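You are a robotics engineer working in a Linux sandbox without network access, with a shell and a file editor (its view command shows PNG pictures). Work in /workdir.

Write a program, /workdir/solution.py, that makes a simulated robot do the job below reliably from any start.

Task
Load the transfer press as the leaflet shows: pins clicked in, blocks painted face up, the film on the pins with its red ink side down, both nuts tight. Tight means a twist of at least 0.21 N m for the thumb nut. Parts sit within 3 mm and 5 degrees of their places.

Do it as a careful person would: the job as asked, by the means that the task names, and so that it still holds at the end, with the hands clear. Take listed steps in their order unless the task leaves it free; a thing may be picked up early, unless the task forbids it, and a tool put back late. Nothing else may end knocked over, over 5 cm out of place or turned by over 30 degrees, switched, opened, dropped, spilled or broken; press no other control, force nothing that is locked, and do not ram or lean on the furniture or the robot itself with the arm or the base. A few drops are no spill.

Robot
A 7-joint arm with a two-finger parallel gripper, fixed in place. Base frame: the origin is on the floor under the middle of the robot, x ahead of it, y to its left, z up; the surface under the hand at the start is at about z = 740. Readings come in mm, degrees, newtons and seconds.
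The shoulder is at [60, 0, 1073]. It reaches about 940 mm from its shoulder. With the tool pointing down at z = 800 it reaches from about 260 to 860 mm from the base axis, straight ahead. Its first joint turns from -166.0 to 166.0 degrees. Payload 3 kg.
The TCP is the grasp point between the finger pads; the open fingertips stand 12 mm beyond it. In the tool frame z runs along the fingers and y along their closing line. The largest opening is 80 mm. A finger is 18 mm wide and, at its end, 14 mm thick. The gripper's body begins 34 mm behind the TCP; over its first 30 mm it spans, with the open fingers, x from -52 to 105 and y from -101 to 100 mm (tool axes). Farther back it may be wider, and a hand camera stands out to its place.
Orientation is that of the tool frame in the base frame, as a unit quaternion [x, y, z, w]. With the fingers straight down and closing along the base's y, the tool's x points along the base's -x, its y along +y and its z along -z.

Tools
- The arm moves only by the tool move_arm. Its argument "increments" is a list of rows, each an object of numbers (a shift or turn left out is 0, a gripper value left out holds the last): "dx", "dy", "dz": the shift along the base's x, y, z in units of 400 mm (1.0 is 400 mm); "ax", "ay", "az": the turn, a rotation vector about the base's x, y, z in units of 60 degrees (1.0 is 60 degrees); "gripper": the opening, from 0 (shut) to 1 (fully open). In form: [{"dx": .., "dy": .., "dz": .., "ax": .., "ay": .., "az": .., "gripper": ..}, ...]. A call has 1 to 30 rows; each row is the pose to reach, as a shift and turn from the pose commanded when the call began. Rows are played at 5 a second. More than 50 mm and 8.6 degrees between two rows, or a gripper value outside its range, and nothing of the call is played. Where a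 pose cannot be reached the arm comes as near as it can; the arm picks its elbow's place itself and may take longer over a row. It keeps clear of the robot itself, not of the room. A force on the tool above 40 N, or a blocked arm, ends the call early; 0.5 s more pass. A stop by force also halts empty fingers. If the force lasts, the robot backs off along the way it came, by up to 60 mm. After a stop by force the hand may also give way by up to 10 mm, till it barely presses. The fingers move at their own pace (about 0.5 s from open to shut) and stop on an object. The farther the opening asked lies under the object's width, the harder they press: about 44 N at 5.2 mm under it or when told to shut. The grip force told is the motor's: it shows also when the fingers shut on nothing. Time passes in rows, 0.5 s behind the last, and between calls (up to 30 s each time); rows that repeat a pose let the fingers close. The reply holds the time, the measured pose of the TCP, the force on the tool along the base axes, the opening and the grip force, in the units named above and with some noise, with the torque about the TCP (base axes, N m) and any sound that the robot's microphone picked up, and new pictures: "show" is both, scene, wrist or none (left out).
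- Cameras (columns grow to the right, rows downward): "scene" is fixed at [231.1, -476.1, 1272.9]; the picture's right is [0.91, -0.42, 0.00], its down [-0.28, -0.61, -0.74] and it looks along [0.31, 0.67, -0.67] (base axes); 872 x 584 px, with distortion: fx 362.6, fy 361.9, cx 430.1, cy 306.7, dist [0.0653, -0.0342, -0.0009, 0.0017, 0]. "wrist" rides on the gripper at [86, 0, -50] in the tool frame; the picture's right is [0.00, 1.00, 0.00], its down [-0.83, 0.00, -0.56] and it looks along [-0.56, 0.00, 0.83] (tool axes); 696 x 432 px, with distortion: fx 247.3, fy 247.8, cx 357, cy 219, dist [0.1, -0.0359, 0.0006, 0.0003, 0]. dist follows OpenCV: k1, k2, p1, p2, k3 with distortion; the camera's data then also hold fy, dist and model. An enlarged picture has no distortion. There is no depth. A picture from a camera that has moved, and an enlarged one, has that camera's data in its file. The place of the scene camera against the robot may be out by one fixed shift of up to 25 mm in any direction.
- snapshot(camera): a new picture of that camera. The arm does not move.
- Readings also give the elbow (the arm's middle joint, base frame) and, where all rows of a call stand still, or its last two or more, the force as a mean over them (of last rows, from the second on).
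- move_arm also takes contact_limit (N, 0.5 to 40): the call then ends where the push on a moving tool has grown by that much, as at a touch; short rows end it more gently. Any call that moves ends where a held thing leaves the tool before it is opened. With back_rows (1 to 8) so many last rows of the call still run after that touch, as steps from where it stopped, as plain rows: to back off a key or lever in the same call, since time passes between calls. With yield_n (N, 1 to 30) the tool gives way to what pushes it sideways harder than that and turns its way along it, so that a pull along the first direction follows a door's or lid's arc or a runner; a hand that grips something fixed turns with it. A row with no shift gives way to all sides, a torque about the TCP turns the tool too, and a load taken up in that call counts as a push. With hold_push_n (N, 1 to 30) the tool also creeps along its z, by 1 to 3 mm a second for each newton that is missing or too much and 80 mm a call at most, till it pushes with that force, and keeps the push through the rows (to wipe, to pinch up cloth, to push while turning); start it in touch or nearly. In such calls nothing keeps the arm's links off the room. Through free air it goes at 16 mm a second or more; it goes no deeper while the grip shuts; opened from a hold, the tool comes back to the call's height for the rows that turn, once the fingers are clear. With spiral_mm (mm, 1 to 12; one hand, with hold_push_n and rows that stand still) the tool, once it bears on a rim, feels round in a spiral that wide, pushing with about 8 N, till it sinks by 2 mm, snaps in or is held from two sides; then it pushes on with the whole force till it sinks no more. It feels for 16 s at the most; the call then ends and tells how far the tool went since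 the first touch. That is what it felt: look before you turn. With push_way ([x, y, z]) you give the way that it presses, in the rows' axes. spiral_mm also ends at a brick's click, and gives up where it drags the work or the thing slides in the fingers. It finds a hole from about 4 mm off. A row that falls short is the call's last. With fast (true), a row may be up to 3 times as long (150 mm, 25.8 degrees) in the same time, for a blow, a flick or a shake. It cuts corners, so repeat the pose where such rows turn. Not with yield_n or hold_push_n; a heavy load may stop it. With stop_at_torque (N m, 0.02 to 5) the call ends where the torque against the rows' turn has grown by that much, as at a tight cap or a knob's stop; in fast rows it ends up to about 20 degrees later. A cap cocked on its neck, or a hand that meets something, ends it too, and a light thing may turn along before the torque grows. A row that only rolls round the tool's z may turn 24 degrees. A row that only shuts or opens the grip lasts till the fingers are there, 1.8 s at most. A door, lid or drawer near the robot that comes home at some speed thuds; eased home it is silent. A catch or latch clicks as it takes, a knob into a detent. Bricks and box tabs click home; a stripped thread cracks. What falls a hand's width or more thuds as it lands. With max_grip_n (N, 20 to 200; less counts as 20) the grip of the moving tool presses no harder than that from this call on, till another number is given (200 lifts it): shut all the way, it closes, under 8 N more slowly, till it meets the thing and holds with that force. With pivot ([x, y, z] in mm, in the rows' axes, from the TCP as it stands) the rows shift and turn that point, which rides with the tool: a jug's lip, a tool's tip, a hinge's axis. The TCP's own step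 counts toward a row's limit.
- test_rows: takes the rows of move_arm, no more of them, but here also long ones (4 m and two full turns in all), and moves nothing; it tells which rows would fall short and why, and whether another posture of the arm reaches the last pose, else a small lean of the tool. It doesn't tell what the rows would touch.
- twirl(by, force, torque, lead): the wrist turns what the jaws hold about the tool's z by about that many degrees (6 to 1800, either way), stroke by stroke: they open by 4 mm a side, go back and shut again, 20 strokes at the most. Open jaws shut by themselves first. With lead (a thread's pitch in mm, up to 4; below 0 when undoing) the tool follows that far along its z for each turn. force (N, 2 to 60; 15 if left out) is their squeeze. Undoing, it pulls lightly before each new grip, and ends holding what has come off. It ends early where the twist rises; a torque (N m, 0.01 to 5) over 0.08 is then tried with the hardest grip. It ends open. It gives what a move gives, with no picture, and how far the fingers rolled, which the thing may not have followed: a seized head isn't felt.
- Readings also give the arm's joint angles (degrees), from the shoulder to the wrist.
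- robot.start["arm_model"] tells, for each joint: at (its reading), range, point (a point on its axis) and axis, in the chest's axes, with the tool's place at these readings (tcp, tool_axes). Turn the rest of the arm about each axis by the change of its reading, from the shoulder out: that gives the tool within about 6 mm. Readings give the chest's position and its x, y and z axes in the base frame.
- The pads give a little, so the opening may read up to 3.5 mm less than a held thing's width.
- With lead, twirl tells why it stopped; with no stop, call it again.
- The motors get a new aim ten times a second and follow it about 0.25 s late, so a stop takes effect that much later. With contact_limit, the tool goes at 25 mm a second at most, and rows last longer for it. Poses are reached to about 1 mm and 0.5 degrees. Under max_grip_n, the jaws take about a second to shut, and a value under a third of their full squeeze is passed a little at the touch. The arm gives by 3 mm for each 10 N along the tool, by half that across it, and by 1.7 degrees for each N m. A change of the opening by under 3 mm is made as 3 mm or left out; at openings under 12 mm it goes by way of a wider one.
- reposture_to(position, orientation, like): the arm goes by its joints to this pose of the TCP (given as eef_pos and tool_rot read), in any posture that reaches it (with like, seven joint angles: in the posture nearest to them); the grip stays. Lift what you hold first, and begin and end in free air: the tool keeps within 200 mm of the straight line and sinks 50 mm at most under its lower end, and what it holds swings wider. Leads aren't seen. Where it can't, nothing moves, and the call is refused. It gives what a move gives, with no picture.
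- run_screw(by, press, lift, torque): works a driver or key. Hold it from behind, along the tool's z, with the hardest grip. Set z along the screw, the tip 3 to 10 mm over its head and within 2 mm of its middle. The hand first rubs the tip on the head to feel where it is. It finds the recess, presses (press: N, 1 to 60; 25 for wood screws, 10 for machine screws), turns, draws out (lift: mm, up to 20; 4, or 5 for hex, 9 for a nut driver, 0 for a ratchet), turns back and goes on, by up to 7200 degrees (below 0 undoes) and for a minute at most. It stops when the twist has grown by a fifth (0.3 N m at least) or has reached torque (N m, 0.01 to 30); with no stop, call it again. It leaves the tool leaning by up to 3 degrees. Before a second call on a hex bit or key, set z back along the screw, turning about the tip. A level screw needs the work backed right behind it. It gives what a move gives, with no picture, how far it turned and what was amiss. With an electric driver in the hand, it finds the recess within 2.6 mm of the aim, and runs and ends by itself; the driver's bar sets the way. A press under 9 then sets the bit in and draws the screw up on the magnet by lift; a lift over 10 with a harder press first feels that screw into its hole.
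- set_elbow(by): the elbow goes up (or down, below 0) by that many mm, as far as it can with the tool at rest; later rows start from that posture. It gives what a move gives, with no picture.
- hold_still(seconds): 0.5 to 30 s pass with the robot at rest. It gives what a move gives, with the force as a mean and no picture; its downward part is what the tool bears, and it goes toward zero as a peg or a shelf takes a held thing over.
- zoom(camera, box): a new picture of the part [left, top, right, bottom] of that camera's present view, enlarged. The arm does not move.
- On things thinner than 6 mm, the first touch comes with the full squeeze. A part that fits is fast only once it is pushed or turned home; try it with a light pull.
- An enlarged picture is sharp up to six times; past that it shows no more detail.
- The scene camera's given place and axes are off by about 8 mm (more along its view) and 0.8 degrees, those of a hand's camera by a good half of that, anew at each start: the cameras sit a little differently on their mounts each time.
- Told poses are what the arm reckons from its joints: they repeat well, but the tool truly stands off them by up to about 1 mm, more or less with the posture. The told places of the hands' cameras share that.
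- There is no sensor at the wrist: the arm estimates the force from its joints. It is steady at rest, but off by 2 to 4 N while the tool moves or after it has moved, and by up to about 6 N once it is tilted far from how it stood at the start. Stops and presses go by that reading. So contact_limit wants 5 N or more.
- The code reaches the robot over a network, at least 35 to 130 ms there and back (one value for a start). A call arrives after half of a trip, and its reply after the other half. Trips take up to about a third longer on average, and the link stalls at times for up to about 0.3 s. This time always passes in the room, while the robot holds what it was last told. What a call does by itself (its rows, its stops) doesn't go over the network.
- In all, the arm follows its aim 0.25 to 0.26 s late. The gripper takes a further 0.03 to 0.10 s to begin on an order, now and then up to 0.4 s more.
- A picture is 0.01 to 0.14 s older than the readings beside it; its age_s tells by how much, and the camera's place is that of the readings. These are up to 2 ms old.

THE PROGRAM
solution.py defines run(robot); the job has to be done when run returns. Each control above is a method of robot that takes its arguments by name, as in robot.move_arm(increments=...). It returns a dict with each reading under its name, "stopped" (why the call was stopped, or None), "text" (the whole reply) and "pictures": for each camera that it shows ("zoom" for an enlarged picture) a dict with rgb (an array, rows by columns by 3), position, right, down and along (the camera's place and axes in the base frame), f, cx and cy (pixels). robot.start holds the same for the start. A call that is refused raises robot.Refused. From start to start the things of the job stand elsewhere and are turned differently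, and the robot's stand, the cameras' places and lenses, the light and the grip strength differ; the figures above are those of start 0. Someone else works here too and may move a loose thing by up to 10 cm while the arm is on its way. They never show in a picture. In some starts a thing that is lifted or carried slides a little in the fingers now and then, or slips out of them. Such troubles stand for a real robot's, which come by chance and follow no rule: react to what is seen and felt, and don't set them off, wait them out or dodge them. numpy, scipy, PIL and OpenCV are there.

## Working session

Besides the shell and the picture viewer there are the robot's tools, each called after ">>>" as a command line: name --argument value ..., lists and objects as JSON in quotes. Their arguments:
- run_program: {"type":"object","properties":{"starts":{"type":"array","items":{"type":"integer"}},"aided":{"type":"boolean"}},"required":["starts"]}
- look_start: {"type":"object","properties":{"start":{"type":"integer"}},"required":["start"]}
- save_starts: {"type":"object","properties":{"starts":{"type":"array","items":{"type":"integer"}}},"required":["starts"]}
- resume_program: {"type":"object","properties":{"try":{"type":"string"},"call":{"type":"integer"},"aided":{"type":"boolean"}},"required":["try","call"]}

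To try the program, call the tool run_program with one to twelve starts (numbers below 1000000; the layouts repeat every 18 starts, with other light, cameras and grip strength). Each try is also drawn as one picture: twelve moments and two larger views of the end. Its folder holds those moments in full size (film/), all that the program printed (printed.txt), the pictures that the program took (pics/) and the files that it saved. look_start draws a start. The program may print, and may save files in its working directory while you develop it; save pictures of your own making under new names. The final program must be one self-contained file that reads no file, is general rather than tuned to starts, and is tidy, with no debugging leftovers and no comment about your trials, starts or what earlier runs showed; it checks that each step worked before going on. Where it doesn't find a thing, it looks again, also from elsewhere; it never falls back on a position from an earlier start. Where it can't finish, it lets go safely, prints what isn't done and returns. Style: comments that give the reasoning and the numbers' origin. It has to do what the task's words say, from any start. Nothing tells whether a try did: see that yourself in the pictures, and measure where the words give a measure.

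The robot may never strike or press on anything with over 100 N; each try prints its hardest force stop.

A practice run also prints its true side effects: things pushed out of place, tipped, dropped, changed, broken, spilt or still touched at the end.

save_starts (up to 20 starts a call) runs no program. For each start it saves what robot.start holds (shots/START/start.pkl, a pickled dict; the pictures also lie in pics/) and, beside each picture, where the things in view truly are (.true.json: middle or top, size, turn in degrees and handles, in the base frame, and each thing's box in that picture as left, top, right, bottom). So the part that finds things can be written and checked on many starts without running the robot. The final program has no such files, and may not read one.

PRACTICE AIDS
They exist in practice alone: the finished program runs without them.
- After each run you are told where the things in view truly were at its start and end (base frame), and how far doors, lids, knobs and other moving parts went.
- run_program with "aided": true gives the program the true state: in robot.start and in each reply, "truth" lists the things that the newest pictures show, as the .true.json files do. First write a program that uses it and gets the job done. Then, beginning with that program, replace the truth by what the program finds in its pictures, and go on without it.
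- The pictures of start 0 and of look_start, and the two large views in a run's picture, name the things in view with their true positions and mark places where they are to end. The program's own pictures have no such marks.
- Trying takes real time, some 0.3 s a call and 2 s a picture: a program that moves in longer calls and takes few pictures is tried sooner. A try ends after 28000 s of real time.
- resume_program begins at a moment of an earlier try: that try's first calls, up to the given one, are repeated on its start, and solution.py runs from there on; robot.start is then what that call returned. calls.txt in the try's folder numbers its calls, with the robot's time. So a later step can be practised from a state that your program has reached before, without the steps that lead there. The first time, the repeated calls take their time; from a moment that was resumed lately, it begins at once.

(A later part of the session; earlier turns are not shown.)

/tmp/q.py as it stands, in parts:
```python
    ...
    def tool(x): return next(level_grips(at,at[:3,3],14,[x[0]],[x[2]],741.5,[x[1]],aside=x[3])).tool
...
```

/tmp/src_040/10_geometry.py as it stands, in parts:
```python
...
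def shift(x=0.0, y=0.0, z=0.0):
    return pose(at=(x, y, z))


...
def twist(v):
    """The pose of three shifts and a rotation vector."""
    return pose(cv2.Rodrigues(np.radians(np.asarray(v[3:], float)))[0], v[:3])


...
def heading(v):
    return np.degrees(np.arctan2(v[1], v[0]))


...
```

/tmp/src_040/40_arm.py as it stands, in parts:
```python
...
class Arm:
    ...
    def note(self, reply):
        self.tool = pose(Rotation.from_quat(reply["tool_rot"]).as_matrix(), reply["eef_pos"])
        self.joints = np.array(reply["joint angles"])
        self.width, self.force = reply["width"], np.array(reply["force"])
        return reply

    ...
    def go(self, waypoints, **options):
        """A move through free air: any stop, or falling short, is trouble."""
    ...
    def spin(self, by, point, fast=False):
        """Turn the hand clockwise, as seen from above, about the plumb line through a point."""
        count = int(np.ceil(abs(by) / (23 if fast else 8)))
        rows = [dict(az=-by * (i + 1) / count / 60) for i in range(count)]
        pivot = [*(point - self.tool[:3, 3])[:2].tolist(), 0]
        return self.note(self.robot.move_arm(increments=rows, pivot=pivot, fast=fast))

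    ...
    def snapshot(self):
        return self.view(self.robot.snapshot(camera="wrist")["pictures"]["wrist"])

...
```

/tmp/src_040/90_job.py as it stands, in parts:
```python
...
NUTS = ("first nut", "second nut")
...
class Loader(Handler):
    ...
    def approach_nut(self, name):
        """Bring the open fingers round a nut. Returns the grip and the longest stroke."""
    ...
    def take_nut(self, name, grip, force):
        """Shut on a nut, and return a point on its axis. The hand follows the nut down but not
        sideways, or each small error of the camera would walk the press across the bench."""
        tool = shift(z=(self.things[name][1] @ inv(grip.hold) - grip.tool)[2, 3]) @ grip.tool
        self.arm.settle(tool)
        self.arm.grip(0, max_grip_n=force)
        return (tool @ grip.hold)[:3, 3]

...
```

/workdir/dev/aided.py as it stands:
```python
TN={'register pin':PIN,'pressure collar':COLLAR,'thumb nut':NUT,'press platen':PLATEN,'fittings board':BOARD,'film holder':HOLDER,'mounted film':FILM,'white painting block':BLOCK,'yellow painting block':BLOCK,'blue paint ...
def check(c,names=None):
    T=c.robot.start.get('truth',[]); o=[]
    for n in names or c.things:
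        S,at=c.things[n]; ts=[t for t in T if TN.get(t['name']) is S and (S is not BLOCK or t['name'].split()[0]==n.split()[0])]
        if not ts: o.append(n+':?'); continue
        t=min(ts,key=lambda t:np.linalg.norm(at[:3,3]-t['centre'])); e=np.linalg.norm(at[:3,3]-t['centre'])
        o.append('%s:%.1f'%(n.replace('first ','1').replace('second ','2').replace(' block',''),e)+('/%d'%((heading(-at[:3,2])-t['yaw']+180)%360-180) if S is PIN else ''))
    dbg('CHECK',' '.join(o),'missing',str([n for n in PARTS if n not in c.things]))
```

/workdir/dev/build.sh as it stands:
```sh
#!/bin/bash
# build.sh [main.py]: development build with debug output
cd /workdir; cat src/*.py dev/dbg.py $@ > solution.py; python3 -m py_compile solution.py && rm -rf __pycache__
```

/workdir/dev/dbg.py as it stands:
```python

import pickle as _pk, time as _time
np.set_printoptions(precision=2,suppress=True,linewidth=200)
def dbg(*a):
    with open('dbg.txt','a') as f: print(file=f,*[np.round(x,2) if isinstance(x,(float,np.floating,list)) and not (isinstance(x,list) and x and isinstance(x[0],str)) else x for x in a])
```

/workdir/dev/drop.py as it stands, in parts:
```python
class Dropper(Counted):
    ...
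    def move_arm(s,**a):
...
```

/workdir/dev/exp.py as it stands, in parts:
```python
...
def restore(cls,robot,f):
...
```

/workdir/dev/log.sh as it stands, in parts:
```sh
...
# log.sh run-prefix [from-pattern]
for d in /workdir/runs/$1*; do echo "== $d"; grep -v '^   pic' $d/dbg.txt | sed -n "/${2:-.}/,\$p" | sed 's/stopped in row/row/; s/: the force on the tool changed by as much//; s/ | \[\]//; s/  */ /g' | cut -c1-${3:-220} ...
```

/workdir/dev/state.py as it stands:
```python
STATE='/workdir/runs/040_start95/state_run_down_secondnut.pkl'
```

```bash
cd /workdir; sed 's/  */ /g' runs/041_start95/dbg.txt | grep -v '^ pic' | cut -c1-200; sed -n '/first nut does not come/q;p' runs/040_start92/dbg.txt | grep -E '^nut|^stance' | tail -4
```

```text
review 0.84 [ 0.54 -0.2 0.15 0.03]
stance first nut [-119.01 -11.15 102.66 45.25 0. 0. -1. ] 240
nut 0.94 [-119.05 -11.15 96.59]
start Y-171.0 [512.0, 299.0, 836.0]
slow n 30 slips 0 [31. 31. 30.7 30.7] twist 0.15 zero -0.02 Y-45.0 [512.0, 299.0, 836.0]
slow n 7 slips 3 [31.4 31. 30.7 31.4] twist 0.11 zero -0.01 Y-62.0 [512.0, 299.0, 836.0]
slow n 7 slips 7 [31.4 31.4 30.7 31.4] twist 0.11 zero 0.07 Y-63.0 [512.0, 299.0, 836.0]
slow n 11 slips 12 [31.4 31. 30.7 31.4] twist 0.16 zero -0.01 Y-64.0 [512.0, 299.0, 836.0]
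slow n 4 slips 13 [31.4 31. 31. 31.4] twist 0.04 zero 0.08 Y-64.0 [512.0, 299.0, 836.0]
V0 dt 3.5 dJ [22.0, -1.0, -21.0, 0.0, 15.0, -1.0, 109.0] F [1.1, 0.7, -0.5] Y-65.0 [512.0, 299.0, 836.0]
V1 dt 1.0 dJ [8.0, -1.0, -8.0, 0.0, 5.0, -0.0, 44.0] F [-1.0, -1.2, -1.4] Y-65.0 [511.0, 299.0, 836.0]
V1 dt 1.0 dJ [8.0, -1.0, -8.0, 0.0, 5.0, -0.0, 44.0] F [1.4, -1.5, 0.8] Y-66.0 [511.0, 299.0, 836.0]
STOP call 227 move_arm stopped in row 5: the force on the tool passed its limit at 40 N (the tcp [510.8 298.3 843.2] J [ 26. 21. 7. 129. -5. 30. -75.] F [ 1. 2. -0.6]
V3 dt 1.4 dJ [11.0, -1.0, -11.0, 0.0, 8.0, -0.0, 63.0] F [1.0, 2.0, -0.6] stopped in row 5: the force on the tool passed its Y-69.0 [510.0, 299.0, 836.0]
V3 dt 1.6 dJ [22.0, -2.0, -21.0, 1.0, 16.0, -1.0, 107.0] F [-3.5, 0.6, 0.3] Y-72.0 [510.0, 301.0, 836.0]
V2 dt 2.1 dJ [20.0, -2.0, -19.0, 1.0, 14.0, -1.0, 108.0] F [-5.0, 3.5, 1.1] Y-73.0 [510.0, 301.0, 836.0]
STOP call 257 move_arm stopped in row 4: the force on the tool passed its limit at 40 N (the tcp [510.8 297.6 843.1] J [ 22. 21. 11. 129. -8. 30. -80.] F [1.3 1. 0.6]
V2 dt 1.4 dJ [12.0, -2.0, -12.0, 1.0, 9.0, -1.0, 55.0] F [1.3, 1.0, 0.6] stopped in row 4: the force on the tool passed its Y-75.0 [509.0, 300.0, 836.0]
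review 0.82 [-2.15 -1.62 0.06 -0.38]
stance second nut [118.88 -10.92 102.53 33.63 0. 0. -1. ] 240
nut 0.93 [118.13 -10.67 96.55]
start Y-179.0 [676.0, 130.0, 836.0]
slow n 30 slips 2 [31. 31.4 31.4 30.7] twist -0.04 zero 0.15 Y-28.0 [676.0, 130.0, 836.0]
slow n 2 slips 4 [30.7 30.7 31.4] twist 0.11 zero 0.11 Y-32.0 [676.0, 130.0, 836.0]
slow n 2 slips 6 [31. 30.7 31.4] twist 0.18 zero 0.08 Y-33.0 [676.0, 130.0, 836.0]
slow n 2 slips 8 [31. 30.7 31.4] twist 0.15 zero -0.04 Y-33.0 [676.0, 130.0, 836.0]
slow n 2 slips 10 [31. 30.7 31.4] twist 0.05 zero 0.06 Y-34.0 [676.0, 130.0, 836.0]
slow n 2 slips 12 [31. 30.7 31.4] twist 0.11 zero -0.01 Y-34.0 [676.0, 130.0, 836.0]
slow n 2 slips 14 [31.4 30.7 31.4] twist 0.12 zero 0.15 Y-35.0 [676.0, 130.0, 836.0]
V0 dt 3.6 dJ [22.0, -1.0, -23.0, 0.0, 19.0, -1.0, 108.0] F [0.0, 0.3, 0.5] Y-36.0 [676.0, 130.0, 836.0]
V1 dt 1.0 dJ [9.0, -1.0, -10.0, 0.0, 8.0, -1.0, 41.0] F [-0.4, -0.3, -0.6] Y-38.0 [676.0, 130.0, 836.0]
V1 dt 1.3 dJ [8.0, -1.0, -8.0, 0.0, 8.0, -1.0, 42.0] F [5.8, 0.6, -0.2] Y-40.0 [676.0, 130.0, 836.0]
V3 dt 1.5 dJ [20.0, -1.0, -21.0, 0.0, 17.0, -1.0, 106.0] F [3.8, 0.1, -0.4] Y-43.0 [676.0, 129.0, 836.0]
V3 dt 1.2 dJ [5.0, -1.0, -5.0, 1.0, 4.0, -1.0, 19.0] F [1.7, 1.8, -0.9] stopped in row 3: the force on the tool changed by Y-44.0 [677.0, 129.0, 836.0]
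V2 dt 1.6 dJ [19.0, -1.0, -20.0, 0.0, 18.0, -1.0, 105.0] F [5.7, 0.8, -0.8] Y-47.0 [675.0, 127.0, 836.0]
V2 dt 1.5 dJ [21.0, -2.0, -22.0, 0.0, 19.0, -2.0, 105.0] F [5.9, -0.2, 0.1] Y-50.0 [674.0, 126.0, 836.0]
nut 0.92 [117.57 -10.42  96.55]
stance first nut [-120.45  -10.52  102.87   44.9     0.      0.     -1.  ] 240
nut 0.94 [-121.28  -10.35   96.57]
nut 0.9 [-122.56   -9.51   95.17]
```

```bash
cd /workdir; cat > dev/main_exp.py <<'EOF'
def run(robot):
    try: exp(robot)
    except Exception:
        import traceback; dbg(traceback.format_exc()); raise
def exp(robot):
    c=restore(Loader,robot,STATE); A=c.arm; R=c.robot
    def yaw(name):
        TT=R.snapshot(camera='wrist')['truth']
        T=[t for t in TT if 'nut' in t['name']]; t=min(T,key=lambda t:np.linalg.norm(t['centre']-c.things[name][1][:3,3]))
        return t['yaw']
    def roll(by,n,**o):
        rows=[dict(zip(('ax','ay','az'),(A.tool[:3,2]*by*(i+1)/60).tolist())) for i in range(n)]
        r=A.note(R.move_arm(increments=rows,**o)); return 'F %s g %s %s'%(r['force'],r['grasp_force'],(r['stopped'] or '')[:50])
    def ratchet(name,grip,stroke,N=20):
        slips=0
        while slips<12:
            axis=c.take_nut(name,grip,N); w=[A.width]
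            while len(w)<=stroke//8 and slips<12:
                r=A.spin(8,axis); slips+=A.width>min(w)+.6; w.append(A.width)
            A.grip(grip.opening); dbg('slow',name,'n',len(w)-1,'slips',slips,'g',r['grasp_force'],'Y',yaw(name))
            A.spin(-8*(len(w)-1),axis)
    def measure(name,grip):
        axis=c.take_nut(name,grip,20); n=0; w=[A.width]
        # go on to the flats with the light grip
        while n<40 and not (len(w)>2 and w[-1]<max(w)-.5):
            A.spin(3,axis); n+=3; w.append(A.width)
        A.grip(grip.opening); z=A.twist(12); A.grip(0,max_grip_n=200); y0=yaw(name); L=[]
        for k in range(14):
            r=A.spin(2,axis); n+=2; L.append('%.2f/%.1f/%d'%(A.twist(8)-z,A.width,(y0-yaw(name)+180)%360-180))
        dbg('measure',name,'g',r['grasp_force'],' '.join(L)); A.grip(grip.opening); dbg('zero',z,A.twist(12)); A.spin(-n,axis)
    for k,name in enumerate(NUTS*2):
        grip,stroke=c.approach_nut(name); dbg('start',name,yaw(name))
        ratchet(name,grip,stroke)
        if k==3:
            for n in (3,3,3,3,5,5):
                axis=c.take_nut(name,grip,20); h=heading(A.tool[:3,0])
                s=roll(23.5,n); A.grip(grip.opening); dbg('quick',n,s,yaw(name))
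                A.spin((heading(A.tool[:3,0])-h+180)%360-180,axis)
        if k>=2: measure(name,grip)
        A.go([shift(z=30)@A.tool],mm=8)
EOF
echo "STATE='/workdir/runs/040_start88/state_run_down_secondnut.pkl'" > dev/state.py; dev/build.sh dev/exp.py dev/aided.py dev/state.py dev/main_exp.py; grep -H 'CHECKPOINT run_down_secondnut' runs/040_start{88,93,90}/dbg.txt
```

```text
runs/040_start88/dbg.txt:CHECKPOINT run_down_secondnut call 793
runs/040_start93/dbg.txt:CHECKPOINT run_down_secondnut call 951
runs/040_start90/dbg.txt:CHECKPOINT run_down_secondnut call 829
```

>>> resume_program --try "040_start88" --call 793 --aided true

```text
start 88: the program ran to its end; ended at 2117 s after 717 calls; force stops 0; side effects: none; picture: runs/042_start88/film.png
truly, at the start (base frame, mm): white painting block middle [370.0, 350.0, 749.0], turned -59.0 degrees; yellow painting block middle [436.0, 256.0, 749.0], turned 165.0 degrees; blue painting block middle [287.0, 383.0, 749.0], turned -21.0 degrees; pressure collar middle [137.0, 586.0, 761.0], turned -167.0 degrees; pressure collar middle [107.0, 508.0, 745.0], turned 90.0 degrees; mounted film middle [252.0, 662.0, 823.0], turned -43.0 degrees; press platen middle [665.0, 266.0, 761.0], turned 29.0 degrees; register pin middle [61.0, 551.0, 747.0], turned 158.0 degrees; thumb nut middle [108.0, 677.0, 748.0], turned -44.0 degrees; register pin middle [240.0, 450.0, 747.0], turned 28.0 degrees; thumb nut middle [218.0, 484.0, 752.0], turned -126.0 degrees; fittings board middle [172.0, 568.0, 748.0], turned -45.0 degrees; film holder middle [251.0, 660.0, 756.0], turned -43.0 degrees; transfer press middle [427.0, 470.0, 789.0], turned -45.0 degrees
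truly, at the end (base frame, mm): pressure collar middle [334.0, 545.0, 823.0], turned 35.0 degrees; pressure collar middle [501.0, 374.0, 823.0], turned -27.0 degrees; mounted film middle [414.0, 455.0, 799.0], turned -46.0 degrees; press platen middle [418.0, 459.0, 821.0], turned 135.0 degrees; register pin middle [422.0, 533.0, 788.0], turned -132.0 degrees; thumb nut middle [501.0, 374.0, 836.0], turned 140.0 degrees; register pin middle [492.0, 462.0, 788.0], turned -137.0 degrees; thumb nut middle [335.0, 544.0, 836.0], turned -136.0 degrees; transfer press middle [426.0, 467.0, 789.0], turned -46.0 degrees; leaflet middle [546.0, 588.0, 873.0], turned -45.0 degrees; brown mailer left inner wall middle [665.0, 137.0, 741.0], turned to -0.0 degrees (shut 90.0, open 0.0); brown mailer left wall top middle [688.0, 115.0, 741.0], turned to -0.0 degrees (shut 90.0, open 0.0); brown mailer left outer wall middle [711.0, 92.0, 741.0], turned to -0.0 degrees (shut 90.0, open 0.0); brown mailer left back ear middle [774.0, 141.0, 741.0], turned to 0.0 degrees (shut 90.0, open 0.0); film holder middle [251.0, 660.0, 756.0], turned -43.0 degrees; fittings board middle [172.0, 568.0, 748.0], turned -45.0 degrees
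truly, parts that move: brown mailer left inner wall turns from 90 (shut) to 0 (open) degrees: -0 at the start, -0 to -0 on the way, -0 at the end; brown mailer left wall top turns from 90 (shut) to 0 (open) degrees: -0 at the start, -0 to -0 on the way, -0 at the end; brown mailer left outer wall turns from 90 (shut) to 0 (open) degrees: -0 at the start, -0 to -0 on the way, -0 at the end; brown mailer left back ear turns from 90 (shut) to 0 (open) degrees: 0 at the start, 0 to 0 on the way, 0 at the end; brown mailer left lid wing turns from 90 (shut) to 0 (open) degrees: 0 at the start, 0 to 0 on the way, 0 at the end; brown mailer left front ear turns from 90 (shut) to 0 (open) degrees: -0 at the start, -0 to -0 on the way, -0 at the end
```

```bash
cd /workdir; sed 's/  */ /g' runs/042_start88/dbg.txt | grep -vE '^ pic|^review|^stance|^nut' | cut -c1-330
```

```text
start first nut 96.0
slow first nut n 30 slips 0 g 20.3 Y -128.0
slow first nut n 30 slips 10 g 19.7 Y -134.0
slow first nut n 18 slips 12 g 21.0 Y -136.0
start second nut 27.0
slow second nut n 30 slips 2 g 20.1 Y 176.0
slow second nut n 18 slips 12 g 21.1 Y 169.0
start first nut -136.0
slow first nut n 30 slips 10 g 20.2 Y -136.0
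slow first nut n 6 slips 12 g 21.8 Y -136.0
measure first nut g 40.8 -0.08/30.6/-1 0.11/30.6/-1 0.33/30.6/0 0.23/30.8/0 0.14/31.0/0 0.15/31.1/0 0.20/31.2/0 0.01/31.3/0 0.04/31.4/0 0.09/31.4/0 -0.02/31.3/0 -0.11/31.2/0 -0.18/31.1/0 -0.24/31.0/-1
zero -0.14 -0.12
start second nut 169.0
slow second nut n 22 slips 12 g 20.6 Y 167.0
quick 3 F [-1.1, -3.3, 0.4] g 18.8 161.0
quick 3 F [0.7, -2.5, 0.5] g 19.1 158.0
quick 3 F [-0.9, -3.4, 0.2] g 20.6 154.0
quick 3 F [-1.0, -3.9, 1.9] g 21.7 150.0
quick 5 F [-1.3, -3.3, 0.6] g 18.4 146.0
quick 5 F [-0.1, -2.1, 2.8] g 17.8 145.0
measure second nut g 40.9 -0.02/30.6/0 0.16/30.6/1 0.21/30.6/2 0.17/30.6/3 0.07/30.7/5 0.12/31.0/5 0.03/31.1/5 -0.08/31.2/5 -0.07/31.3/5 -0.09/31.4/5 -0.11/31.4/5 -0.15/31.4/5 -0.18/31.3/5 -0.27/31.2/5
zero 0.02 -0.25
```

```bash
cd /workdir; f() { grep -v '^   pic' runs/040_start$1/dbg.txt | sed -n "$2" | sed 's/stopped in row/row/; s/: the force on the tool changed by as much//; s/ | \[\]//; s/  */ /g' | cut -c1-${3:-190}; }; f 94 '/^pick first pin/,/^DONE load first pin/p' | head -70
```

```text
pick first pin [-374.78 -136.32 6.91 27.05 0.89 0.45 0. ] tool [-374.78 -136.32 15.58 27.05 -0.15 -0.08 -0.98] cost 3.33 open 25.0 
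confirm first pin 0.85 0.62 [-0.14 -0.19 -0.05]
 lower t197 tcp [-375.01 -136.15 15.3 ] F [-1.1 -0.9 3.3] w 25.6 g 0.1 stop 
 grip t198 tcp [-374.59 -136.15 15.2 ] F [-0.8 0.2 2.5] w 12.6 g 26.2 stop 
 lift t200 tcp [-374.31 -136.29 30.5 ] F [ 1. -0.4 0.1] w 12.6 g 26.1 stop 
put down first pin [123. -47. 47. -90. -0. -1. 0.] tool [123. -47. 55.67 -90. 0. 0.17 -0.98] 32.79
cross 1 0 15.67 27 128
held first pin 0.9 1 [0.03 0.06 0.16] [-0.63 0.25 0.09]
 lower t217 tcp [123.59 -47.14 55.1 ] F [ 1.3 -0.2 0.9] w 12.6 g 25.8 stop row 15 
inspect 1 0.81 ('PIN', array([122.58, -46.79, 46.95, -89.92, 0. , -1. , 0. ]))
pick first pin [122.58 -46.79 46.95 -89.92 0. -1. 0. ] tool [122.59 -57.79 54.88 90.08 -0. 0.91 -0.41] cost 22.0 open 25.0 
confirm first pin 0.84 0.08 [ 0.03 -0.36 -0.04]
 lower t248 tcp [123.39 -57.96 54.4 ] F [-1. 1.1 1.6] w 24.6 g 0.0 stop 
 grip t250 tcp [123.39 -57.96 54.3 ] F [-1.4 1.3 1.5] w 12.6 g 26.3 stop 
 lift t251 tcp [123.6 -58.59 69.7 ] F [0.8 1.8 0.4] w 12.6 g 26.1 stop 
via -50.0
cross 1 0 14.2 27 125
cross 1 0 14.31 2 95
held first pin 0.85 1 [ 0.31 -0.45 -0.14] [-0.56 0.18 -0.04]
press seen 0.83 [-0.33 -0.45 -0.1 ]
 lower t272 tcp [-50.9 36.06 65.2 ] F [0. 0.8 0.4] w 12.6 g 25.7 stop row 15 
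left 5.57
 push t274 tcp [-50.76 37.9 62.7 ] F [-0.6 1.4 14.8] w 13.2 g 25.7 stop 
left 3.07
 push t276 tcp [-50.55 38.53 60. ] F [-1.9 0.9 18.4] w 13.2 g 26.4 stop 
left 0.37
STOP call 154 move_arm row 6: the force on the tool passed its limit at 40 N (the tcp [700.8 320.3 793.9] J [ 27. 46. 2. 102. 24. 9. -34.] F [-1.7 -1.5 2.1]
 push t278 tcp [-50.76 37.9 53.9 ] F [-1.7 -1.5 2.1] w 13.2 g 26.1 stop row 6: the force on the tool passed its limit at | ['stops so far: 1, the hardest at 40 N']
left -5.73
cross 1 0 14.69 2 95
held first pin 0.83 28 [-0.26 5.56 0.13] [-2.42 0.08 -6.56]
press seen 0.83 [-0.18 -0.37 -0.13]
 lower t292 tcp [-51.04 36.2 59.4 ] F [1.6 2.5 3.2] w 13.2 g 26.1 stop row 13 | ['stops so far: 1, the hardest at 40 N']
left 7.52
 push t293 tcp [-51.04 36.48 55.2 ] F [-3.3 1.3 14.3] w 13.2 g 25.7 stop | ['stops so far: 1, the hardest at 40 N']
left 3.32
STOP call 167 move_arm row 2: the force on the tool passed its limit at 40 N (the tcp [699.8 319.4 794.3] J [ 21. 46. 9. 105. 25. 1. -38.] F [0.8 3.2 1.8]
 push t294 tcp [-50.83 36.55 54.3 ] F [0.8 3.2 1.8] w 13.2 g 25.9 stop row 2: the force on the tool passed its limit at | ['stops so far: 2, the hardest at 40 N']
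left 2.42
 push t296 tcp [-50.83 36.41 54.2 ] F [-8.3 -0.3 26.2] w 13.2 g 25.9 stop | ['stops so far: 2, the hardest at 40 N']
left 2.32
cross 1 0 14.49 2 87
held first pin 0.81 1 [-0.17 -0.14 0.1 ] [ 0.38 0.03 -0.45]
press seen 0.79 [-0.37 -0.22 -0.32]
 lower t311 tcp [-50.97 36.84 57.4 ] F [2.1 1.4 1.6] w 13.2 g 26.0 stop row 14 | ['stops so far: 2, the hardest at 40 N']
left 5.9
 push t313 tcp [-50.76 37.47 54.1 ] F [-3.1 -0.7 15.2] w 13.2 g 25.9 stop | ['stops so far: 2, the hardest at 40 N']
left 2.6
 push t315 tcp [-50.76 37.47 54. ] F [-5.2 -1.6 20.3] w 13.2 g 26.2 stop | ['stops so far: 2, the hardest at 40 N']
left 2.5
 push t316 tcp [-50.76 37.47 54. ] F [-4.1 -0.8 24.9] w 13.2 g 25.7 stop | ['stops so far: 2, the hardest at 40 N']
left 2.5
TROUBLE first pin the first pin does not go into its place
put down first pin [ 123.33 -47.03 46.81 -171.13 0. -1. 0. ] tool [123.36 -58.03 54.74 90.16 -0. 0.91 -0.41] 0
cross 1 0 14.04 27 130
held first pin 0.86 1 [ 0.03 -0.22 -0.02] [ 0.11 -0.05 -0.16]
 lower t342 tcp [122.95 -49.62 53.5 ] F [-0.3 1.8 2.8] w 13.2 g 25.9 stop row 16 | ['stops so far: 2, the hardest at 40 N']
elbow [ -44.8 76.6 51.2 103.9 -54.7 -12.8 -205. ]
review 0.82 [-0.06 -0.02 -0.13 -0. ]
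inspect 1 0.78 ('PIN', array([123.4 , -46.22, 46.96, -90.05, -0. , -1. , 0. ]))
pick first pin [123.4 -46.22 46.96 -90.05 -0. -1. 0. ] tool [123.39 -57.22 54.89 89.95 0. 0.91 -0.41] cost 22.0 open 25.0 
confirm first pin 0.83 0.03 [-0.04 -0.47 -0.04]
 lower t384 tcp [123.6 -58.03 55. ] F [0.2 3. 2.2] w 25.2 g 0.1 stop | ['stops so far: 2, the hardest at 40 N']
 grip t385 tcp [123.6 -58.03 54.8 ] F [-0.1 3.1 2.2] w 13.0 g 26.0 stop | ['stops so far: 2, the hardest at 40 N']
 lift t387 tcp [124.24 -58.1 69.2 ] F [1. 2.2 0.9] w 13.0 g 25.8 stop | ['stops so far: 2, the hardest at 40 N']
via -50.0
elbow [ -7.2 45.3 13.9 102.4 118.4 37.7 25.5]
cross 1 0 14.23 27 124
cross 1 0 14.82 2 120
held first pin 0.87 1 [ 0.2 -0.35 -0.09] [-0.54 0.24 -0. ]
```

```bash
cd /workdir; cat src/30_models.py; grep -v '^   pic' runs/040_start94/dbg.txt | sed -n '/TROUBLE first pin/,/^DONE load second pin/p' | grep -E 'push|^left|held|DONE' | sed 's/  */ /g; s/|.*\(heard\)/\1/' | cut -c1-150
```

```text
# ---------------------------------------------------------------------------------------------
# The things of the job, as measured in enlarged pictures. The press frame has its origin on the
# bench under the middle of the press, x along it to the right, y towards the leaflet, z up.
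# ---------------------------------------------------------------------------------------------

BENCH_Z = 740.0
BED = 40.0                                   # top of the press
POCKET_X = {"white block": -66.0, "yellow block": 0.0, "blue block": 66.0}     # the order in the leaflet's step 3
POCKET_Y = -11.0
PIN_HOLES = [(-50.0, 44.0), (50.0, 44.0)]
STUDS = [(-119.0, -11.0), (119.0, -11.0)]
STUD_TOP = 98.5


def make_press():
    solids = [box((-135, 135), (-59, 59), (0, BED))]
    edges = [rectangle((-135, 135), (-59, 59), BED, 5)]
    for x in POCKET_X.values():
        outer_x, outer_y = (x - 26.2, x + 26.2), (POCKET_Y - 38.7, POCKET_Y + 38.7)
        # The rim's outer top edge, and the foot of the chamfer inside it.
        edges += [rectangle(outer_x, outer_y, 46.2, 4),
                  rectangle((x - 23.3, x + 23.3), (POCKET_Y - 35.9, POCKET_Y + 35.9), 44.3, 4)]
        for s in (-1, 1):
            solids += [box((x + s * 24.5, x + s * 26.2), outer_y, (BED, 46.2)),
                       box(outer_x, (POCKET_Y + s * 37, POCKET_Y + s * 38.7), (BED, 46.2))]
    edges += [ring(4.3, BED, 20, *hole) for hole in PIN_HOLES]
    edges += [ring(2.95, STUD_TOP, 16, *stud) for stud in STUDS]
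    solids += [rod(3.95, (BED, STUD_TOP - 1.5), *stud) for stud in STUDS]
    return Shape(solids, edges, [rod(3.9, (46, STUD_TOP - 3), *stud) for stud in STUDS], 2.5)


PRESS = make_press()

# The leaflet leans back at 58 degrees right behind the press; the wall is behind that.
ROOM = Solids([(shift(0, 72, 4) @ turn(X, 58) @ shift(0, 155, -20), (212, 157, 20), False),
               box((-210, 210), (72, 266), (0, 5)),
               box((-400, 1500), (-215, 254), (-40, 0))])
WALL = Solids([box((-1500, 1500), (265, 400), (-700, 1500))])

# A pin's z runs from the thick peg to the thin one; its origin is the middle of the body.
PIN = Shape([rod(7, (-9, 9)), rod(4, (-18.7, -9)), rod(3, (9, 17.7)), rod(2.75, (-20, -9)), rod(1.8, (9, 19))],
            [ring(7, -9, 32), ring(7, 9, 32), ring(2.75, -20, 14), ring(1.8, 19, 10)],
            [rod(7, (-9, 9)), rod(4, (-18, -9)), rod(3, (9, 17))], 0.8)
# The others have their origin in the middle of their height. The nut's boss is towards -z.
COLLAR = Shape([rod(12, (-5, 5))], [ring(r, z, n) for z in (-4.8, 4.8) for r, n in ((11.9, 48), (4.5, 24))],
               [rod(12, (-4, 4))])
NUT = Shape([rod(15.6, (-3.2, 8)), rod(9, (-8, -3.2))],
            [ring(15.6, 8, 56), ring(15.6, -3.2, 56), ring(9, -8, 28), ring(4.25, 8, 24), ring(4.25, -8, 24)],
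            [rod(16, (-2, 6))])
BLOCK = Shape([box((-22.4, 22.4), (-34.9, 34.9), (-9, 9))], [cage((-22.4, 22.4), (-34.9, 34.9), (-8.5, 9), 2.5)])
PLATEN = Shape([box((-134, 134), (-41, 41), (-21, -3.5)), box((-34.5, 34.5), (-10, 10), (-3.5, 21))],
               [rectangle((-134, 134), (-40.8, 40.8), -3.5, 5), cage((-34.5, 34.5), (-10, 10), (-3.5, 19), 3),
                ring(4.7, -3.5, 24, -119), ring(4.7, -3.5, 24, 119)])
BOARD = Shape([box((-80, 80), (-60, 60), (-8, 8))], [rectangle((-80, 80), (-60, 60), 8, 4)])
HOLDER = Shape([box((-106, 106), (-35, 35), (-16, -6)), box((-106, 106), (-7, 7), (-6, 16))],
               [rectangle((-106, 106), (-35, 35), -6, 4), rectangle((-106, 106), (-7, 7), 16, 4)])
# The film lies in its x-y plane with the holes towards +y and the red side towards -z.
FILM_HOLE_Y = 60.0
FILM = Shape([box((-100, 100), (-73, 73), (-1, 1))],
             [edges for z in (-1, 1) for edges in (
                 rectangle((-100.2, 100.2), (-73, 73), z, 6), rectangle((-98, 98), (-70.6, -35), z, 3),
                 rectangle((-92, 92), (-32.7, 43), z, 6))])
IN_SLOT = shift(z=67) @ turn(X, -90)         # its pose in the holder, holes down


# ---------------------------------------------------------------------------------------------
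# The hand, in the tool frame (outlined from the fixed camera), and its camera.
# ---------------------------------------------------------------------------------------------

MOUNT = pose(np.array([[0, -0.8267, -0.5626], [1, 0, 0], [0, -0.5626, 0.8267]]), (86.2, 0, -50.7))
MOUNT[:3, :3] = Rotation.from_matrix(MOUNT[:3, :3]).as_matrix()
DOWN = pose(np.diag([-1.0, 1, -1]))          # fingers down, the camera on the side of -x
TIP = 12.8                                   # how far the fingertips stand beyond the TCP
PALM = Solids([box((-22, 22), (-103, 103), (-60, -34)), box((-30, 30), (-104, 104), (-132, -60)),
               box((-52, -30), (-18, 18), (-87, -47)),
               (MOUNT @ shift(0, 0, -13), (15, 13, 13), False), box((30, 85), (-6, 6), (-103, -68)),
               rod(46, (-215, -112)), box((-42, 42), (-92, 0), (-160, -118))])


def fingers(opening):
    """Each finger is a pad 14 mm thick and a shank that stands out to 26 mm."""
    inner = opening / 2
    return Solids(part for s in (-1, 1) for part in (
        box((-9, 9), (s * inner, s * (inner + 14)), (-10, TIP)),
        box((-10, 10), (s * (inner + 4), s * (inner + 20)), (-20, -10)),
        box((-11, 11), (s * (inner + 8), s * (inner + 27)), (-37, -20))))


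def jaws(opening):
    """The room that the pads sweep as they shut."""
    return Solids([box((-9, 9), (-opening / 2, opening / 2), (-10, TIP))])
held first pin 0.86 1 [ 0.03 -0.22 -0.02] [ 0.11 -0.05 -0.16]
held first pin 0.87 1 [ 0.2 -0.35 -0.09] [-0.54 0.24 -0. ]
left 7.54
 push t412 tcp [-50.48 35.92 63.8 ] F [ 0.1 0.2 14.4] w 13.2 g 26.2 stop | ['stops so far: 2, the hardest at 40 N']
left 3.64
 push t414 tcp [-50.76 36.2 56.8 ] F [-2.3 0.4 16.5] w 13.2 g 25.9 stop heard: snap', 'stops so far: 2, the hardest at 40 N']
left -3.36
DONE load first pin real 613
held second pin 0.83 1 [ 0. -0.61 -0.02] [0.36 0.16 0.16]
held second pin 0.88 1 [ 0.11 -0.14 -0.05] [-1.12 0.17 0.22]
left 5.89
 push t548 tcp [51.06 37.05 61.8 ] F [-2.8 2.5 13.8] w 13.2 g 26.0 stop | ['stops so far: 2, the hardest at 40 N']
left 2.49
 push t550 tcp [50.92 36.34 55.3 ] F [-3.4 2. 18.4] w 13.2 g 26.4 stop heard: snap', 'stops so far: 2, the hardest at 40 N']
left -4.01
DONE load second pin real 738
```

```bash
cd /workdir; for d in runs/035_start* runs/040_start*; do echo -n "${d#runs/}: "; grep -E '^ +push|^left|^DONE load (first|second) pin' $d/dbg.txt | sed -n '1,/DONE load second pin/p' | sed 's/  */ /g' | awk '/^ push/{g=$0; sub(/.* g /,"",g); sub(/ .*/,"",g); c=($0~/heard/)?"*":""; p=1; next} /^left/{printf "%.1f%s ", $2, (p?c:"L"); p=0} /^DONE/{printf "| "} END{print " g" g}'; done
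```

```text
035_start72: 5.6L -0.6* | 6.3L -0.6* |  g23.8
035_start73: 5.0L -1.2* | 5.0L -0.9* |  g26.9
035_start74: 5.9L 3.5 2.8 0.1 9.8L 0.1* | 7.2L -0.5* |  g34.0
035_start75: 5.6L -0.2* | 7.9L 0.6* |  g33.2
035_start76: 8.0L 4.5 1.9 -3.9* | 5.7L 3.5 -1.0* |  g33.8
035_start77: 5.3L -0.7* | 7.2L -0.3* |  g42.0
035_start78: 6.5L -0.7* | 7.3L -0.8* |  g20.8
035_start80: 7.1L -0.0* | 5.3L -0.4* |  g25.2
035_start81: 7.3L 0.2* |  g38.9
035_start82: 10.1L 0.1* | 5.8L -0.0* |  g33.0
035_start83: 6.1L -0.4* | 7.8L 3.3 -0.3* |  g36.7
035_start84: 5.4L -0.4* | 10.8L 6.8 6.7 5.2 6.8L 0.8* |  g33.2
040_start85: 7.1L -0.4* | 7.3L -0.1* |  g39.8
040_start86: 5.4L -0.5* | 4.9L 2.8 -2.4* |  g34.9
040_start87: 7.8L 0.1* | 7.7L -0.1* |  g40.8
040_start88: 7.7L 3.4 -0.7* | 7.6L 3.8 -0.2* |  g41.1
040_start89: 10.9L 3.1 1.4 0.1 5.4L -0.4* | 5.9L -0.5* |  g34.1
040_start90: 4.9L -0.2* | 5.4L -0.1* |  g40.6
040_start91: 5.2L -0.0* | 8.0L -0.3* |  g29.6
040_start92: 7.3L -0.2* | 5.4L -0.6* |  g40.5
040_start93: 7.5L 4.2 -0.5* | 7.1L 3.8 -0.2* |  g42.0
040_start94: 5.6L 3.1 0.4 -5.7 7.5L 3.3 2.4 2.3 5.9L 2.6 2.5 2.5 7.5L 3.6 -3.4* | 5.9L 2.5 -4.0* |  g26.4
040_start95: 6.5L -0.4* | 7.2L -0.1* |  g33.9
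040_start96: 7.9L 4.4 -0.1* | 7.5L 3.8 -0.6* |  g28.0
```

```bash
cd /workdir; f() { grep -v '^   pic' runs/040_start$1/dbg.txt | sed -n "$2" | sed 's/stopped in row/row/; s/: the force on the tool changed by as much//; s/ | \[\]//; s/  */ /g' | grep -vE '^cross|^elbow' | cut -c1-${3:-170}; }; f 92 '/^DONE load yellow/,/^DONE load blue/p' | head -60; echo; f 96 '/^DONE load film/,/^DONE load platen/p' | head -70
```

```text
DONE load yellow block real 967
CHECKPOINT load_yellowblock call 344
inspect 1 0.89 ('BLOCK', array([ -75.7 , -130.14, 8.94, -176.63, 0. , 0. , 1. ]))
pick blue block [ -75.7 -130.14 8.94 -176.63 0. 0. 1. ] tool [ -80.69 -130.43 25.81 3.37 0.29 0.02 -0.96] cost 16.67 open 80 
confirm blue block 0.89 0.09 [ 0.13 0.93 -0.18]
 lower t720 tcp [ -80.82 -128.89 25.2 ] F [0.4 0.1 1.1] w 80.0 g 0.1 stop 
 grip t722 tcp [ -80.82 -128.89 25.2 ] F [ 0.3 -0.1 1.1] w 69.1 g 41.0 stop 
 lift t723 tcp [ -81.31 -129.1 40. ] F [-0.1 -1. -1.7] w 69.1 g 41.2 stop 
held blue block 0.72 1 [-0.09 -4.19 0.04] [-1.4 0.04 0.87]
press seen 0.75 [-0.24 -0.27 -0.02]
 lower t741 tcp [ 70.61 -10.94 69.8 ] F [ 1.3 -0.8 -0.2] w 69.1 g 40.9 stop row 14 
left 3.42
 spiral t758 tcp [ 70.12 -11.01 68.9 ] F [ 0.9 -1.3 6.8] w 69.1 g 41.1 stop | ['the tool went since the first touch: [-0.9, 0.6, -0.6]']
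 lower t762 tcp [ 69.62 -11.36 69.2 ] F [ 2.7 -1. 1.2] w 69.1 g 40.7 stop row 4 a
left 2.82
held blue block 0.73 1 [ 0.02 -0.12 0.04] [-0.06 0.07 0.11]
press seen 0.62 [-0.47 -0.24 -0.02]
 lower t775 tcp [ 70.68 -11.15 69.8 ] F [ 0. -1.1 0.5] w 69.1 g 41.3 stop row 15 
left 3.32
 spiral t792 tcp [ 68.91 -11.78 69.3 ] F [10.6 5.7 4.5] w 69.1 g 41.0 stop | ['the tool went since the first touch: [-2.5, 0.4, 0.1]']
 lower t795 tcp [ 68.49 -11.64 69.4 ] F [ 1. 0.9 -0.1] w 69.1 g 41.2 stop row 4 a
left 2.92
held blue block 0.71 1 [-0. 0.07 -0.01] [ 0.03 0.05 -0.04]
press seen 0.64 [-0.33 -0.38 -0.02]
 lower t808 tcp [ 70.96 -11.29 69.4 ] F [ 1. -0.4 0.9] w 69.1 g 40.9 stop row 14 
left 2.95
 spiral t825 tcp [ 70.26 -11.86 69.6 ] F [ 4.3 1.7 -0.1] w 69.1 g 41.1 stop | ['the tool went since the first touch: [-1.2, 0.2, 0.5]']
 lower t826 tcp [ 70.4 -11.71 69.5 ] F [3.6 1.4 1. ] w 69.1 g 40.4 stop row 4 a
left 3.05
TROUBLE blue block the blue block does not go into its place
put down blue block [ -76.3 -128.64 8.75 -176.54 0. 0. 1. ] tool [ -81.29 -128.94 25.63 3.46 0.29 0.02 -0.96] 0
held blue block 0.75 1 [ 0.04 -0.39 -0.04] [-0.3 0.06 0.49]
 lower t849 tcp [ -81.1 -128.6 26.7] F [ 0. -1. 1.5] w 69.1 g 41.7 stop row 15 
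review 0.81 [ 0.06 0.08 0.12 -0.03]
inspect 1 0.81 ('BLOCK', array([ -75.42, -128.7 , 8.96, -176.16, 0. , 0. , 1. ]))
pick blue block [ -75.42 -128.7 8.96 -176.16 0. 0. 1. ] tool [ -75.42 -128.7 26.31 3.84 0.41 0.03 -0.91] cost 14.0 open 80 
confirm blue block 0.86 0.12 [ 0.13 1.07 -0.16]
 lower t879 tcp [ -76.22 -127.69 25.8 ] F [ 1.2 -0.7 0.2] w 80.0 g 0.1 stop 
 grip t880 tcp [ -76.15 -127.62 25.7 ] F [ 1.2 -0.7 0.2] w 69.1 g 40.3 stop 
 lift t881 tcp [ -75.8 -127.97 41. ] F [ 0.5 -1.5 -1.9] w 69.1 g 40.3 stop 
held blue block 0.77 1 [-0.04 -3.24 0.22] [-0.94 -0.17 0.05]
press seen 0.6 [-0.25 0.61 -0.04]
 lower t896 tcp [ 64.81 -10.51 66.7 ] F [ 0.4 -0.6 1.1] w 69.1 g 40.5 stop row 16 
left 0.3
review 0.83 [-0.01 -0.03 -0.05 -0.06]
verify blue block 0.79 [-0.19 -0.52 0.07] -0.13
DONE load blue block real 1124

DONE load film real 977
CHECKPOINT load_film call 428
inspect 1 0.89 ('PLATEN', array([309.23, -31.24, 20.99, 70.93, 0. , 0. , 1. ]))
pick platen [309.23 -31.24 20.99 70.93 0. 0. 1. ] tool [ 309.23 -31.24 35.16 -109.07 0.06 0.16 -0.98] cost 3.33 open 31.0 
confirm platen 0.7 -0.13 [1.32 0.49 0.06]
 lower t741 tcp [309.88 -30.13 35.2 ] F [ 0.8 -2.7 1.4] w 31.1 g 0.1 stop 
 grip t742 tcp [309.88 -29.99 35.1 ] F [ 0.8 -2.2 1.3] w 20.0 g 28.0 stop 
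 lift t743 tcp [309.24 -29.92 48.7 ] F [ 0.7 -2.2 -4.8] w 20.0 g 28.2 stop 
held platen 0.33 28 [ -0.08 -10.19 -0.13] [-2.14 0.04 5.54]
press seen 0.0 [0. 0. 0.]
 lower t757 tcp [ -0.85 -11.19 140.9 ] F [-1.5 1.2 -0.2] w 20.0 g 28.3 stop row 4 a
left 45.75
STOP call 454 move_arm row 6: it sank and bears again, or is held from two sides; tcp [668.1 282.6 845. ] J [ 55. 42. -32. 102. 17. 40. 63.] F [-0.5 -0.1 -3. ]
 spiral t764 tcp [ 2.19 -11.96 105. ] F [-0.5 -0.1 -3. ] w 20.0 g 28.1 stop row 6: it sank and bears again, or is held from t | ['the tool went since the first touch: [0.
 lower t765 tcp [ 2.12 -11.89 105. ] F [ 0.3 -0.6 -3.2] w 20.0 g 28.4 stop row 3 a
left 9.85
held platen 0.28 28 [ -0.03 -10.39 -0.03] [-2.04 -0.04 5.49]
press seen 0.0 [0. 0. 0.]
 lower t781 tcp [ 0.07 -11.54 122.9 ] F [-0.1 1.6 0.6] w 20.0 g 27.7 stop row 16 
left 27.75
STOP call 468 move_arm row 6: it sank and bears again, or is held from two sides; tcp [667.9 284.4 845.1] J [ 31. 37. -5. 100. -4. 41. 74.] F [ 1.1 -0.6 -0.2]
 spiral t784 tcp [ 0.78 -10.83 105.1 ] F [ 1.1 -0.6 -0.2] w 20.0 g 28.4 stop row 6: it sank and bears again, or is held from t | ['the tool went since the first touch: [0
 lower t786 tcp [ 0.85 -10.9 105. ] F [ 0.4 -0.4 -0.4] w 20.0 g 28.4 stop row 4 a
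left 9.85
held platen 0.31 28 [-0.03 -9.84 -0.09] [-2.38 0.03 5.47]
press seen 0.0 [0. 0. 0.]
 lower t803 tcp [ 0.21 -11.68 104.9 ] F [ 1.2 -0.9 1. ] w 20.0 g 28.0 stop row 7 a
left 9.75
STOP call 482 move_arm row 6: it sank and bears again, or is held from two sides; tcp [667.4 284.4 844.3] J [ 34. 37. -8. 102. -9. 38. 78.] F [ 1.9 -1.4 -2.5]
 spiral t814 tcp [ 0.43 -11.19 104.3 ] F [ 1.9 -1.4 -2.5] w 20.0 g 28.0 stop row 6: it sank and bears again, or is held from t | ['the tool went since the first touch: [0
 lower t816 tcp [ 0.43 -11.19 104.3 ] F [ 0.7 -2. -2.6] w 20.0 g 27.7 stop row 4 a
left 9.15
TROUBLE platen the platen does not go into its place
put down platen [309.97 -29.8 20.95 70.69 -0. -0. 1. ] tool [ 309.94 -29.85 35.12 -109.3 0.06 0.17 -0.98] 0
held platen 0.67 28 [ 0.11 0.41 -0.11] [ 5.42 -0.09 8.12]
 lower t837 tcp [311.01 -26.03 44.4 ] F [ 1.5 -1.3 -1.5] w 20.0 g 27.8 stop row 16 
review 0.82 [-0.33 0.77 -0.07 -0.2 ]
inspect 1 0.89 ('PLATEN', array([311.09, -27.56, 20.99, 70.95, 0. , 0. , 1. ]))
pick platen [311.09 -27.56 20.99 70.95 0. 0. 1. ] tool [ 311.09 -27.56 35.16 -109.05 0.06 0.16 -0.98] cost 3.33 open 31.0 
confirm platen 0.78 -0.04 [0.97 0.3 0.06]
 lower t864 tcp [311.5 -26.07 34.8 ] F [-0.4 -1.3 3.1] w 31.1 g 0.0 stop 
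 grip t865 tcp [311.57 -26. 34.7 ] F [ 0.3 -0.9 2.6] w 20.0 g 28.3 stop 
 lift t867 tcp [311.29 -26. 49.8 ] F [ 0.9 -0.9 -1.5] w 20.0 g 28.0 stop 
held platen 0.71 1 [-0.04 0.3 -0.18] [-0.41 -0.14 -0.1 ]
press seen 0.0 [0. 0. 0.]
 lower t881 tcp [ 0.87 -11.31 122.8 ] F [ 3.4 -3.1 -0.9] w 20.0 g 27.8 stop row 15 
left 28.23
STOP call 527 move_arm row 6: it sank and bears again, or is held from two sides; tcp [668. 284.3 834.6] J [ 35. 38. -9. 102. -9. 37. 80.] F [ 2.2 -0.8 -2.1]
 spiral t885 tcp [ 1.29 -11.59 94.6 ] F [ 2.2 -0.8 -2.1] w 20.0 g 28.4 stop row 6: it sank and bears again, or is held from t | ['the tool went since the first touch: [-0
 lower t887 tcp [ 1.36 -11.52 94.6 ] F [ 2.6 -0.8 -2.4] w 20.0 g 27.9 stop row 3 a
left 0.03
review 0.75 [-0.11 0.3 -0.03 -0.12]
verify platen 0.88 [-0.13 -0.32 0.15] 0.32
DONE load platen real 1135
```

```bash
cd /workdir; cat src/70_grips.py
```

```text
# ---------------------------------------------------------------------------------------------
# Ways to take hold of each part. Each has a cost, which says how far it is from the plain way.
# ---------------------------------------------------------------------------------------------

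# `hold` is the part's pose in the tool frame once the fingers have shut on its `width`. A `rough`
# grip shifts or turns the part as it shuts, so it only serves to get it out of a tight place.
Grip = collections.namedtuple("Grip", "cost tool hold opening width rough")

# Beyond -30 degrees the camera, and beyond 45 the hand's back, would meet the bench.
LEANS = (0, 10, -10, 17, -17, 24, -24, 30, -30, 38, 45)
# A pin has to turn by 90 degrees. Taken at these leans it goes in at -20 to -28, where the palm
# clears the studs; for that the pin has to lie on something, or the palm meets the bench.
PIN_LEANS = (70, 66, 62)


def level_grips(at, point, width, yaws, slides, tips, leans=LEANS, cost=0.0, aside=0.0, rough=False):
    """Grips at a point with the closing line level and the fingertips no lower than `tips`."""
    for yaw, lean in itertools.product(yaws, leans):
        hand, (ahead, across, _) = hand_down(yaw, lean)[:3, :3], turn(Z, yaw)[:3, :3].T
        height = max(point[2], tips + TIP * np.cos(np.radians(lean)) + 9 * abs(np.sin(np.radians(lean))))
        for slide in slides:
            tool = pose(hand, np.r_[point[:2], height] + slide * ahead)
            for price, spare in ((0, 11), (4, 6.5)):
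                yield Grip(cost + abs(lean) / 3 + abs(slide - slides[0]) + price, shift(*aside * across) @ tool,
                           inv(tool) @ at, min(80, width + spare + 2 * abs(aside)), width, rough)


def squared(at):
    """A round part's pose with its y level, so that only its heading and tilt are left."""
    return shift(*at[:3, 3]) @ turn(Z, heading(at[:3, 2])) @ turn(Y, tilt(at))


def round_grips(shape, at, rises):
    """Grips across a round part; only one whose axis is plumb can be taken from any side."""
    centre, width = at[:3, 3], 2 * shape.solids.halves[0, 0]
    tips, plumb = lowest(shape.solids.moved(at)) + 1.5, not 10 < tilt(at) < 170
    for yaw in range(0, 360, 10) if plumb else heading(at[:3, 2]) + np.array([0, 180]):
        turned = shift(*centre) @ turn(Z, yaw) @ turn(Y, 180 * round(tilt(at) / 180)) if plumb else squared(at)
        for rise in rises:
            yield from level_grips(turned, centre + rise * Z, width, [yaw], (0, 4, -4), tips + rise, cost=rise)


def pin_grips(at):
    # To go in, it is held towards its thin end, so that the fingertips stay above the press.
    if abs(tilt(at) - 90) > 10:
        yield from round_grips(PIN, at, (0, 7, 11))
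    else:
        yield from round_grips(PIN, at, [0])
        yield from level_grips(squared(at), at[:3, 3], 14, [heading(at[:3, 2])], [11], at[2, 3] - 5.5, PIN_LEANS)


def slanted_grips(at, solid, axes):
    """Grips on a box of a part that does not lie flat, closing along one of the given axes of its own."""
    middle, half = at @ solid[0], solid[1]
    for axis, way in itertools.product(axes, (1, -1)):
        line, width = way * middle[:3, axis], 2 * half[axis]
        slope = np.degrees(np.arcsin(np.clip(line[2], -1, 1)))
        for lean, back, slide in itertools.product(LEANS, range(0, 29, 4), (0, 6, -6)) if abs(slope) < 50 else ():
            tool = shift(*middle[:3, 3]) @ hand_down(heading(line) - 90, lean, slope) @ shift(slide, 0, -back)
            # At least the pads' last 6 mm lie on it.
            if (np.abs(apply(inv(middle) @ tool, (0, 0, TIP - 6))) < half).all():
                yield Grip((abs(lean) + abs(slope)) / 3 + back / 2 + abs(slide), tool, inv(tool) @ at,
                           min(80, width + 10), width, False)


def film_grips(at):
    """Grips on the faces of the film's red tab, coming in askew: the wrist cannot bend far
    enough to offer it to the press from straight ahead."""
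    for side, slant in itertools.product((1, -1), range(-75, 76, 15)):
        hand = shift(80 * np.sin(np.radians(slant)), -63) @ turn(Z, slant) @ pose(np.c_[side * X, -side * Z, Y])
        yield Grip(abs(abs(slant) - 30) / 5, at @ hand, inv(hand), 22, 2, False)


def grips_for(shape, at):
    """The grips that leave a part as it lies until the fingers have shut."""
    along = heading(at[:3, 0])
    if shape is FILM:
        return list(film_grips(at))
    if shape in (PLATEN, BLOCK) and tilt(at) > 5:
        return list(slanted_grips(at, list(shape.solids)[-1], (1,) if shape is PLATEN else (0, 1)))
    if shape is PLATEN:
        # Along its 69 mm handle; off the middle only where the reach is short.
        return list(level_grips(at, apply(at, (0, 0, 11)), 20, (along, along + 180), (0, 8, -8, 16, -16, 24, -24), at[2, 3]))
    if shape is BLOCK:
        # The fingertips stay at least 8 mm up its side, to end above the pocket's rim.
        return [grip for width, yaw in ((69.8, along), (44.8, along + 90)) for rise in (0, 3) for grip in level_grips(
            at, at[:3, 3], width, (yaw, yaw + 180), (0, 5, -5, 10, -10), at[2, 3] - 1 + rise, LEANS[:7], 2 * rise)]
    return list(pin_grips(at) if shape is PIN else round_grips(shape, at, (0, 5) if 10 < tilt(at) < 170 else [0]))


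def rough_grips(shape, at):
    """Grips on a small part from any side: the pads turn it square or hold it by friction. Where
    the palm has no room over it, the hand stands aside and one finger sweeps it to the other."""
    solids, centre = shape.solids.moved(at), at[:3, 3]
    for skew in range(0, 360, 9):
        yaw = heading(at[:3, 2]) + skew
        across = turn(Z, yaw)[:3, 1]
        width = 2 * max(np.abs((solids.poses[:, :3, 3] - centre) @ across)
                        + solids.extent(np.tile(across, (len(solids.round), 1, 1)))[:, 0])
        off_square = min(abs((skew + 90) % 180 - 90), abs(skew % 180 - 90) + 10)
        for aside in (aside for aside in (0, 8, -8, 16, -16, 24, -24) if width + 2 * abs(aside) < 74):
            grips = functools.partial(level_grips, squared(at), centre, width, [yaw], tips=lowest(solids) + 1.5,
                                      cost=8 + off_square / 2 + abs(aside) / 2, aside=aside, rough=True)
            yield from grips(slides=(0, 4, -4))
            # End to end, a pin can be taken from the foot of the leaflet, but only within a few degrees of lean.
            if shape is PIN and skew % 180 == 90:
                yield from grips(slides=(-7, -6), leans=(-4.5, -6, -8))


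def ways_to_lay(shape, at):
    """(price, turn, falls flat) for each way to tip a part that lies at `at` as it is laid down again."""
    # Let go within 35 degrees of flat, a part falls flat. Long ones move as they do so.
    price = 0 if shape in (COLLAR, NUT) else 10
    tips = [(abs(tip) / 2 + price * bool(tip), tip + flip, True) for tip in (0, 12, -12, 24, -24, 35, -35)
            for flip in ((0, 180) if shape is COLLAR else [0])]
    # One that lies upside down is first stood on its side, which it falls onto from 105 degrees.
    if shape in (COLLAR, NUT):
        tips.append((25, min(tilt(at), 105 if shape is NUT else 180), False))
    elif shape is BLOCK and tilt(at) > 120:
        tips += [(tip / 3, way * tip, False) for tip in (90, 105) for way in (1, -1)]
    return [(price, turn(axis, tip), flat) for price, tip, flat in tips for axis in ((X, Y) if shape is BLOCK else [Y])]
```

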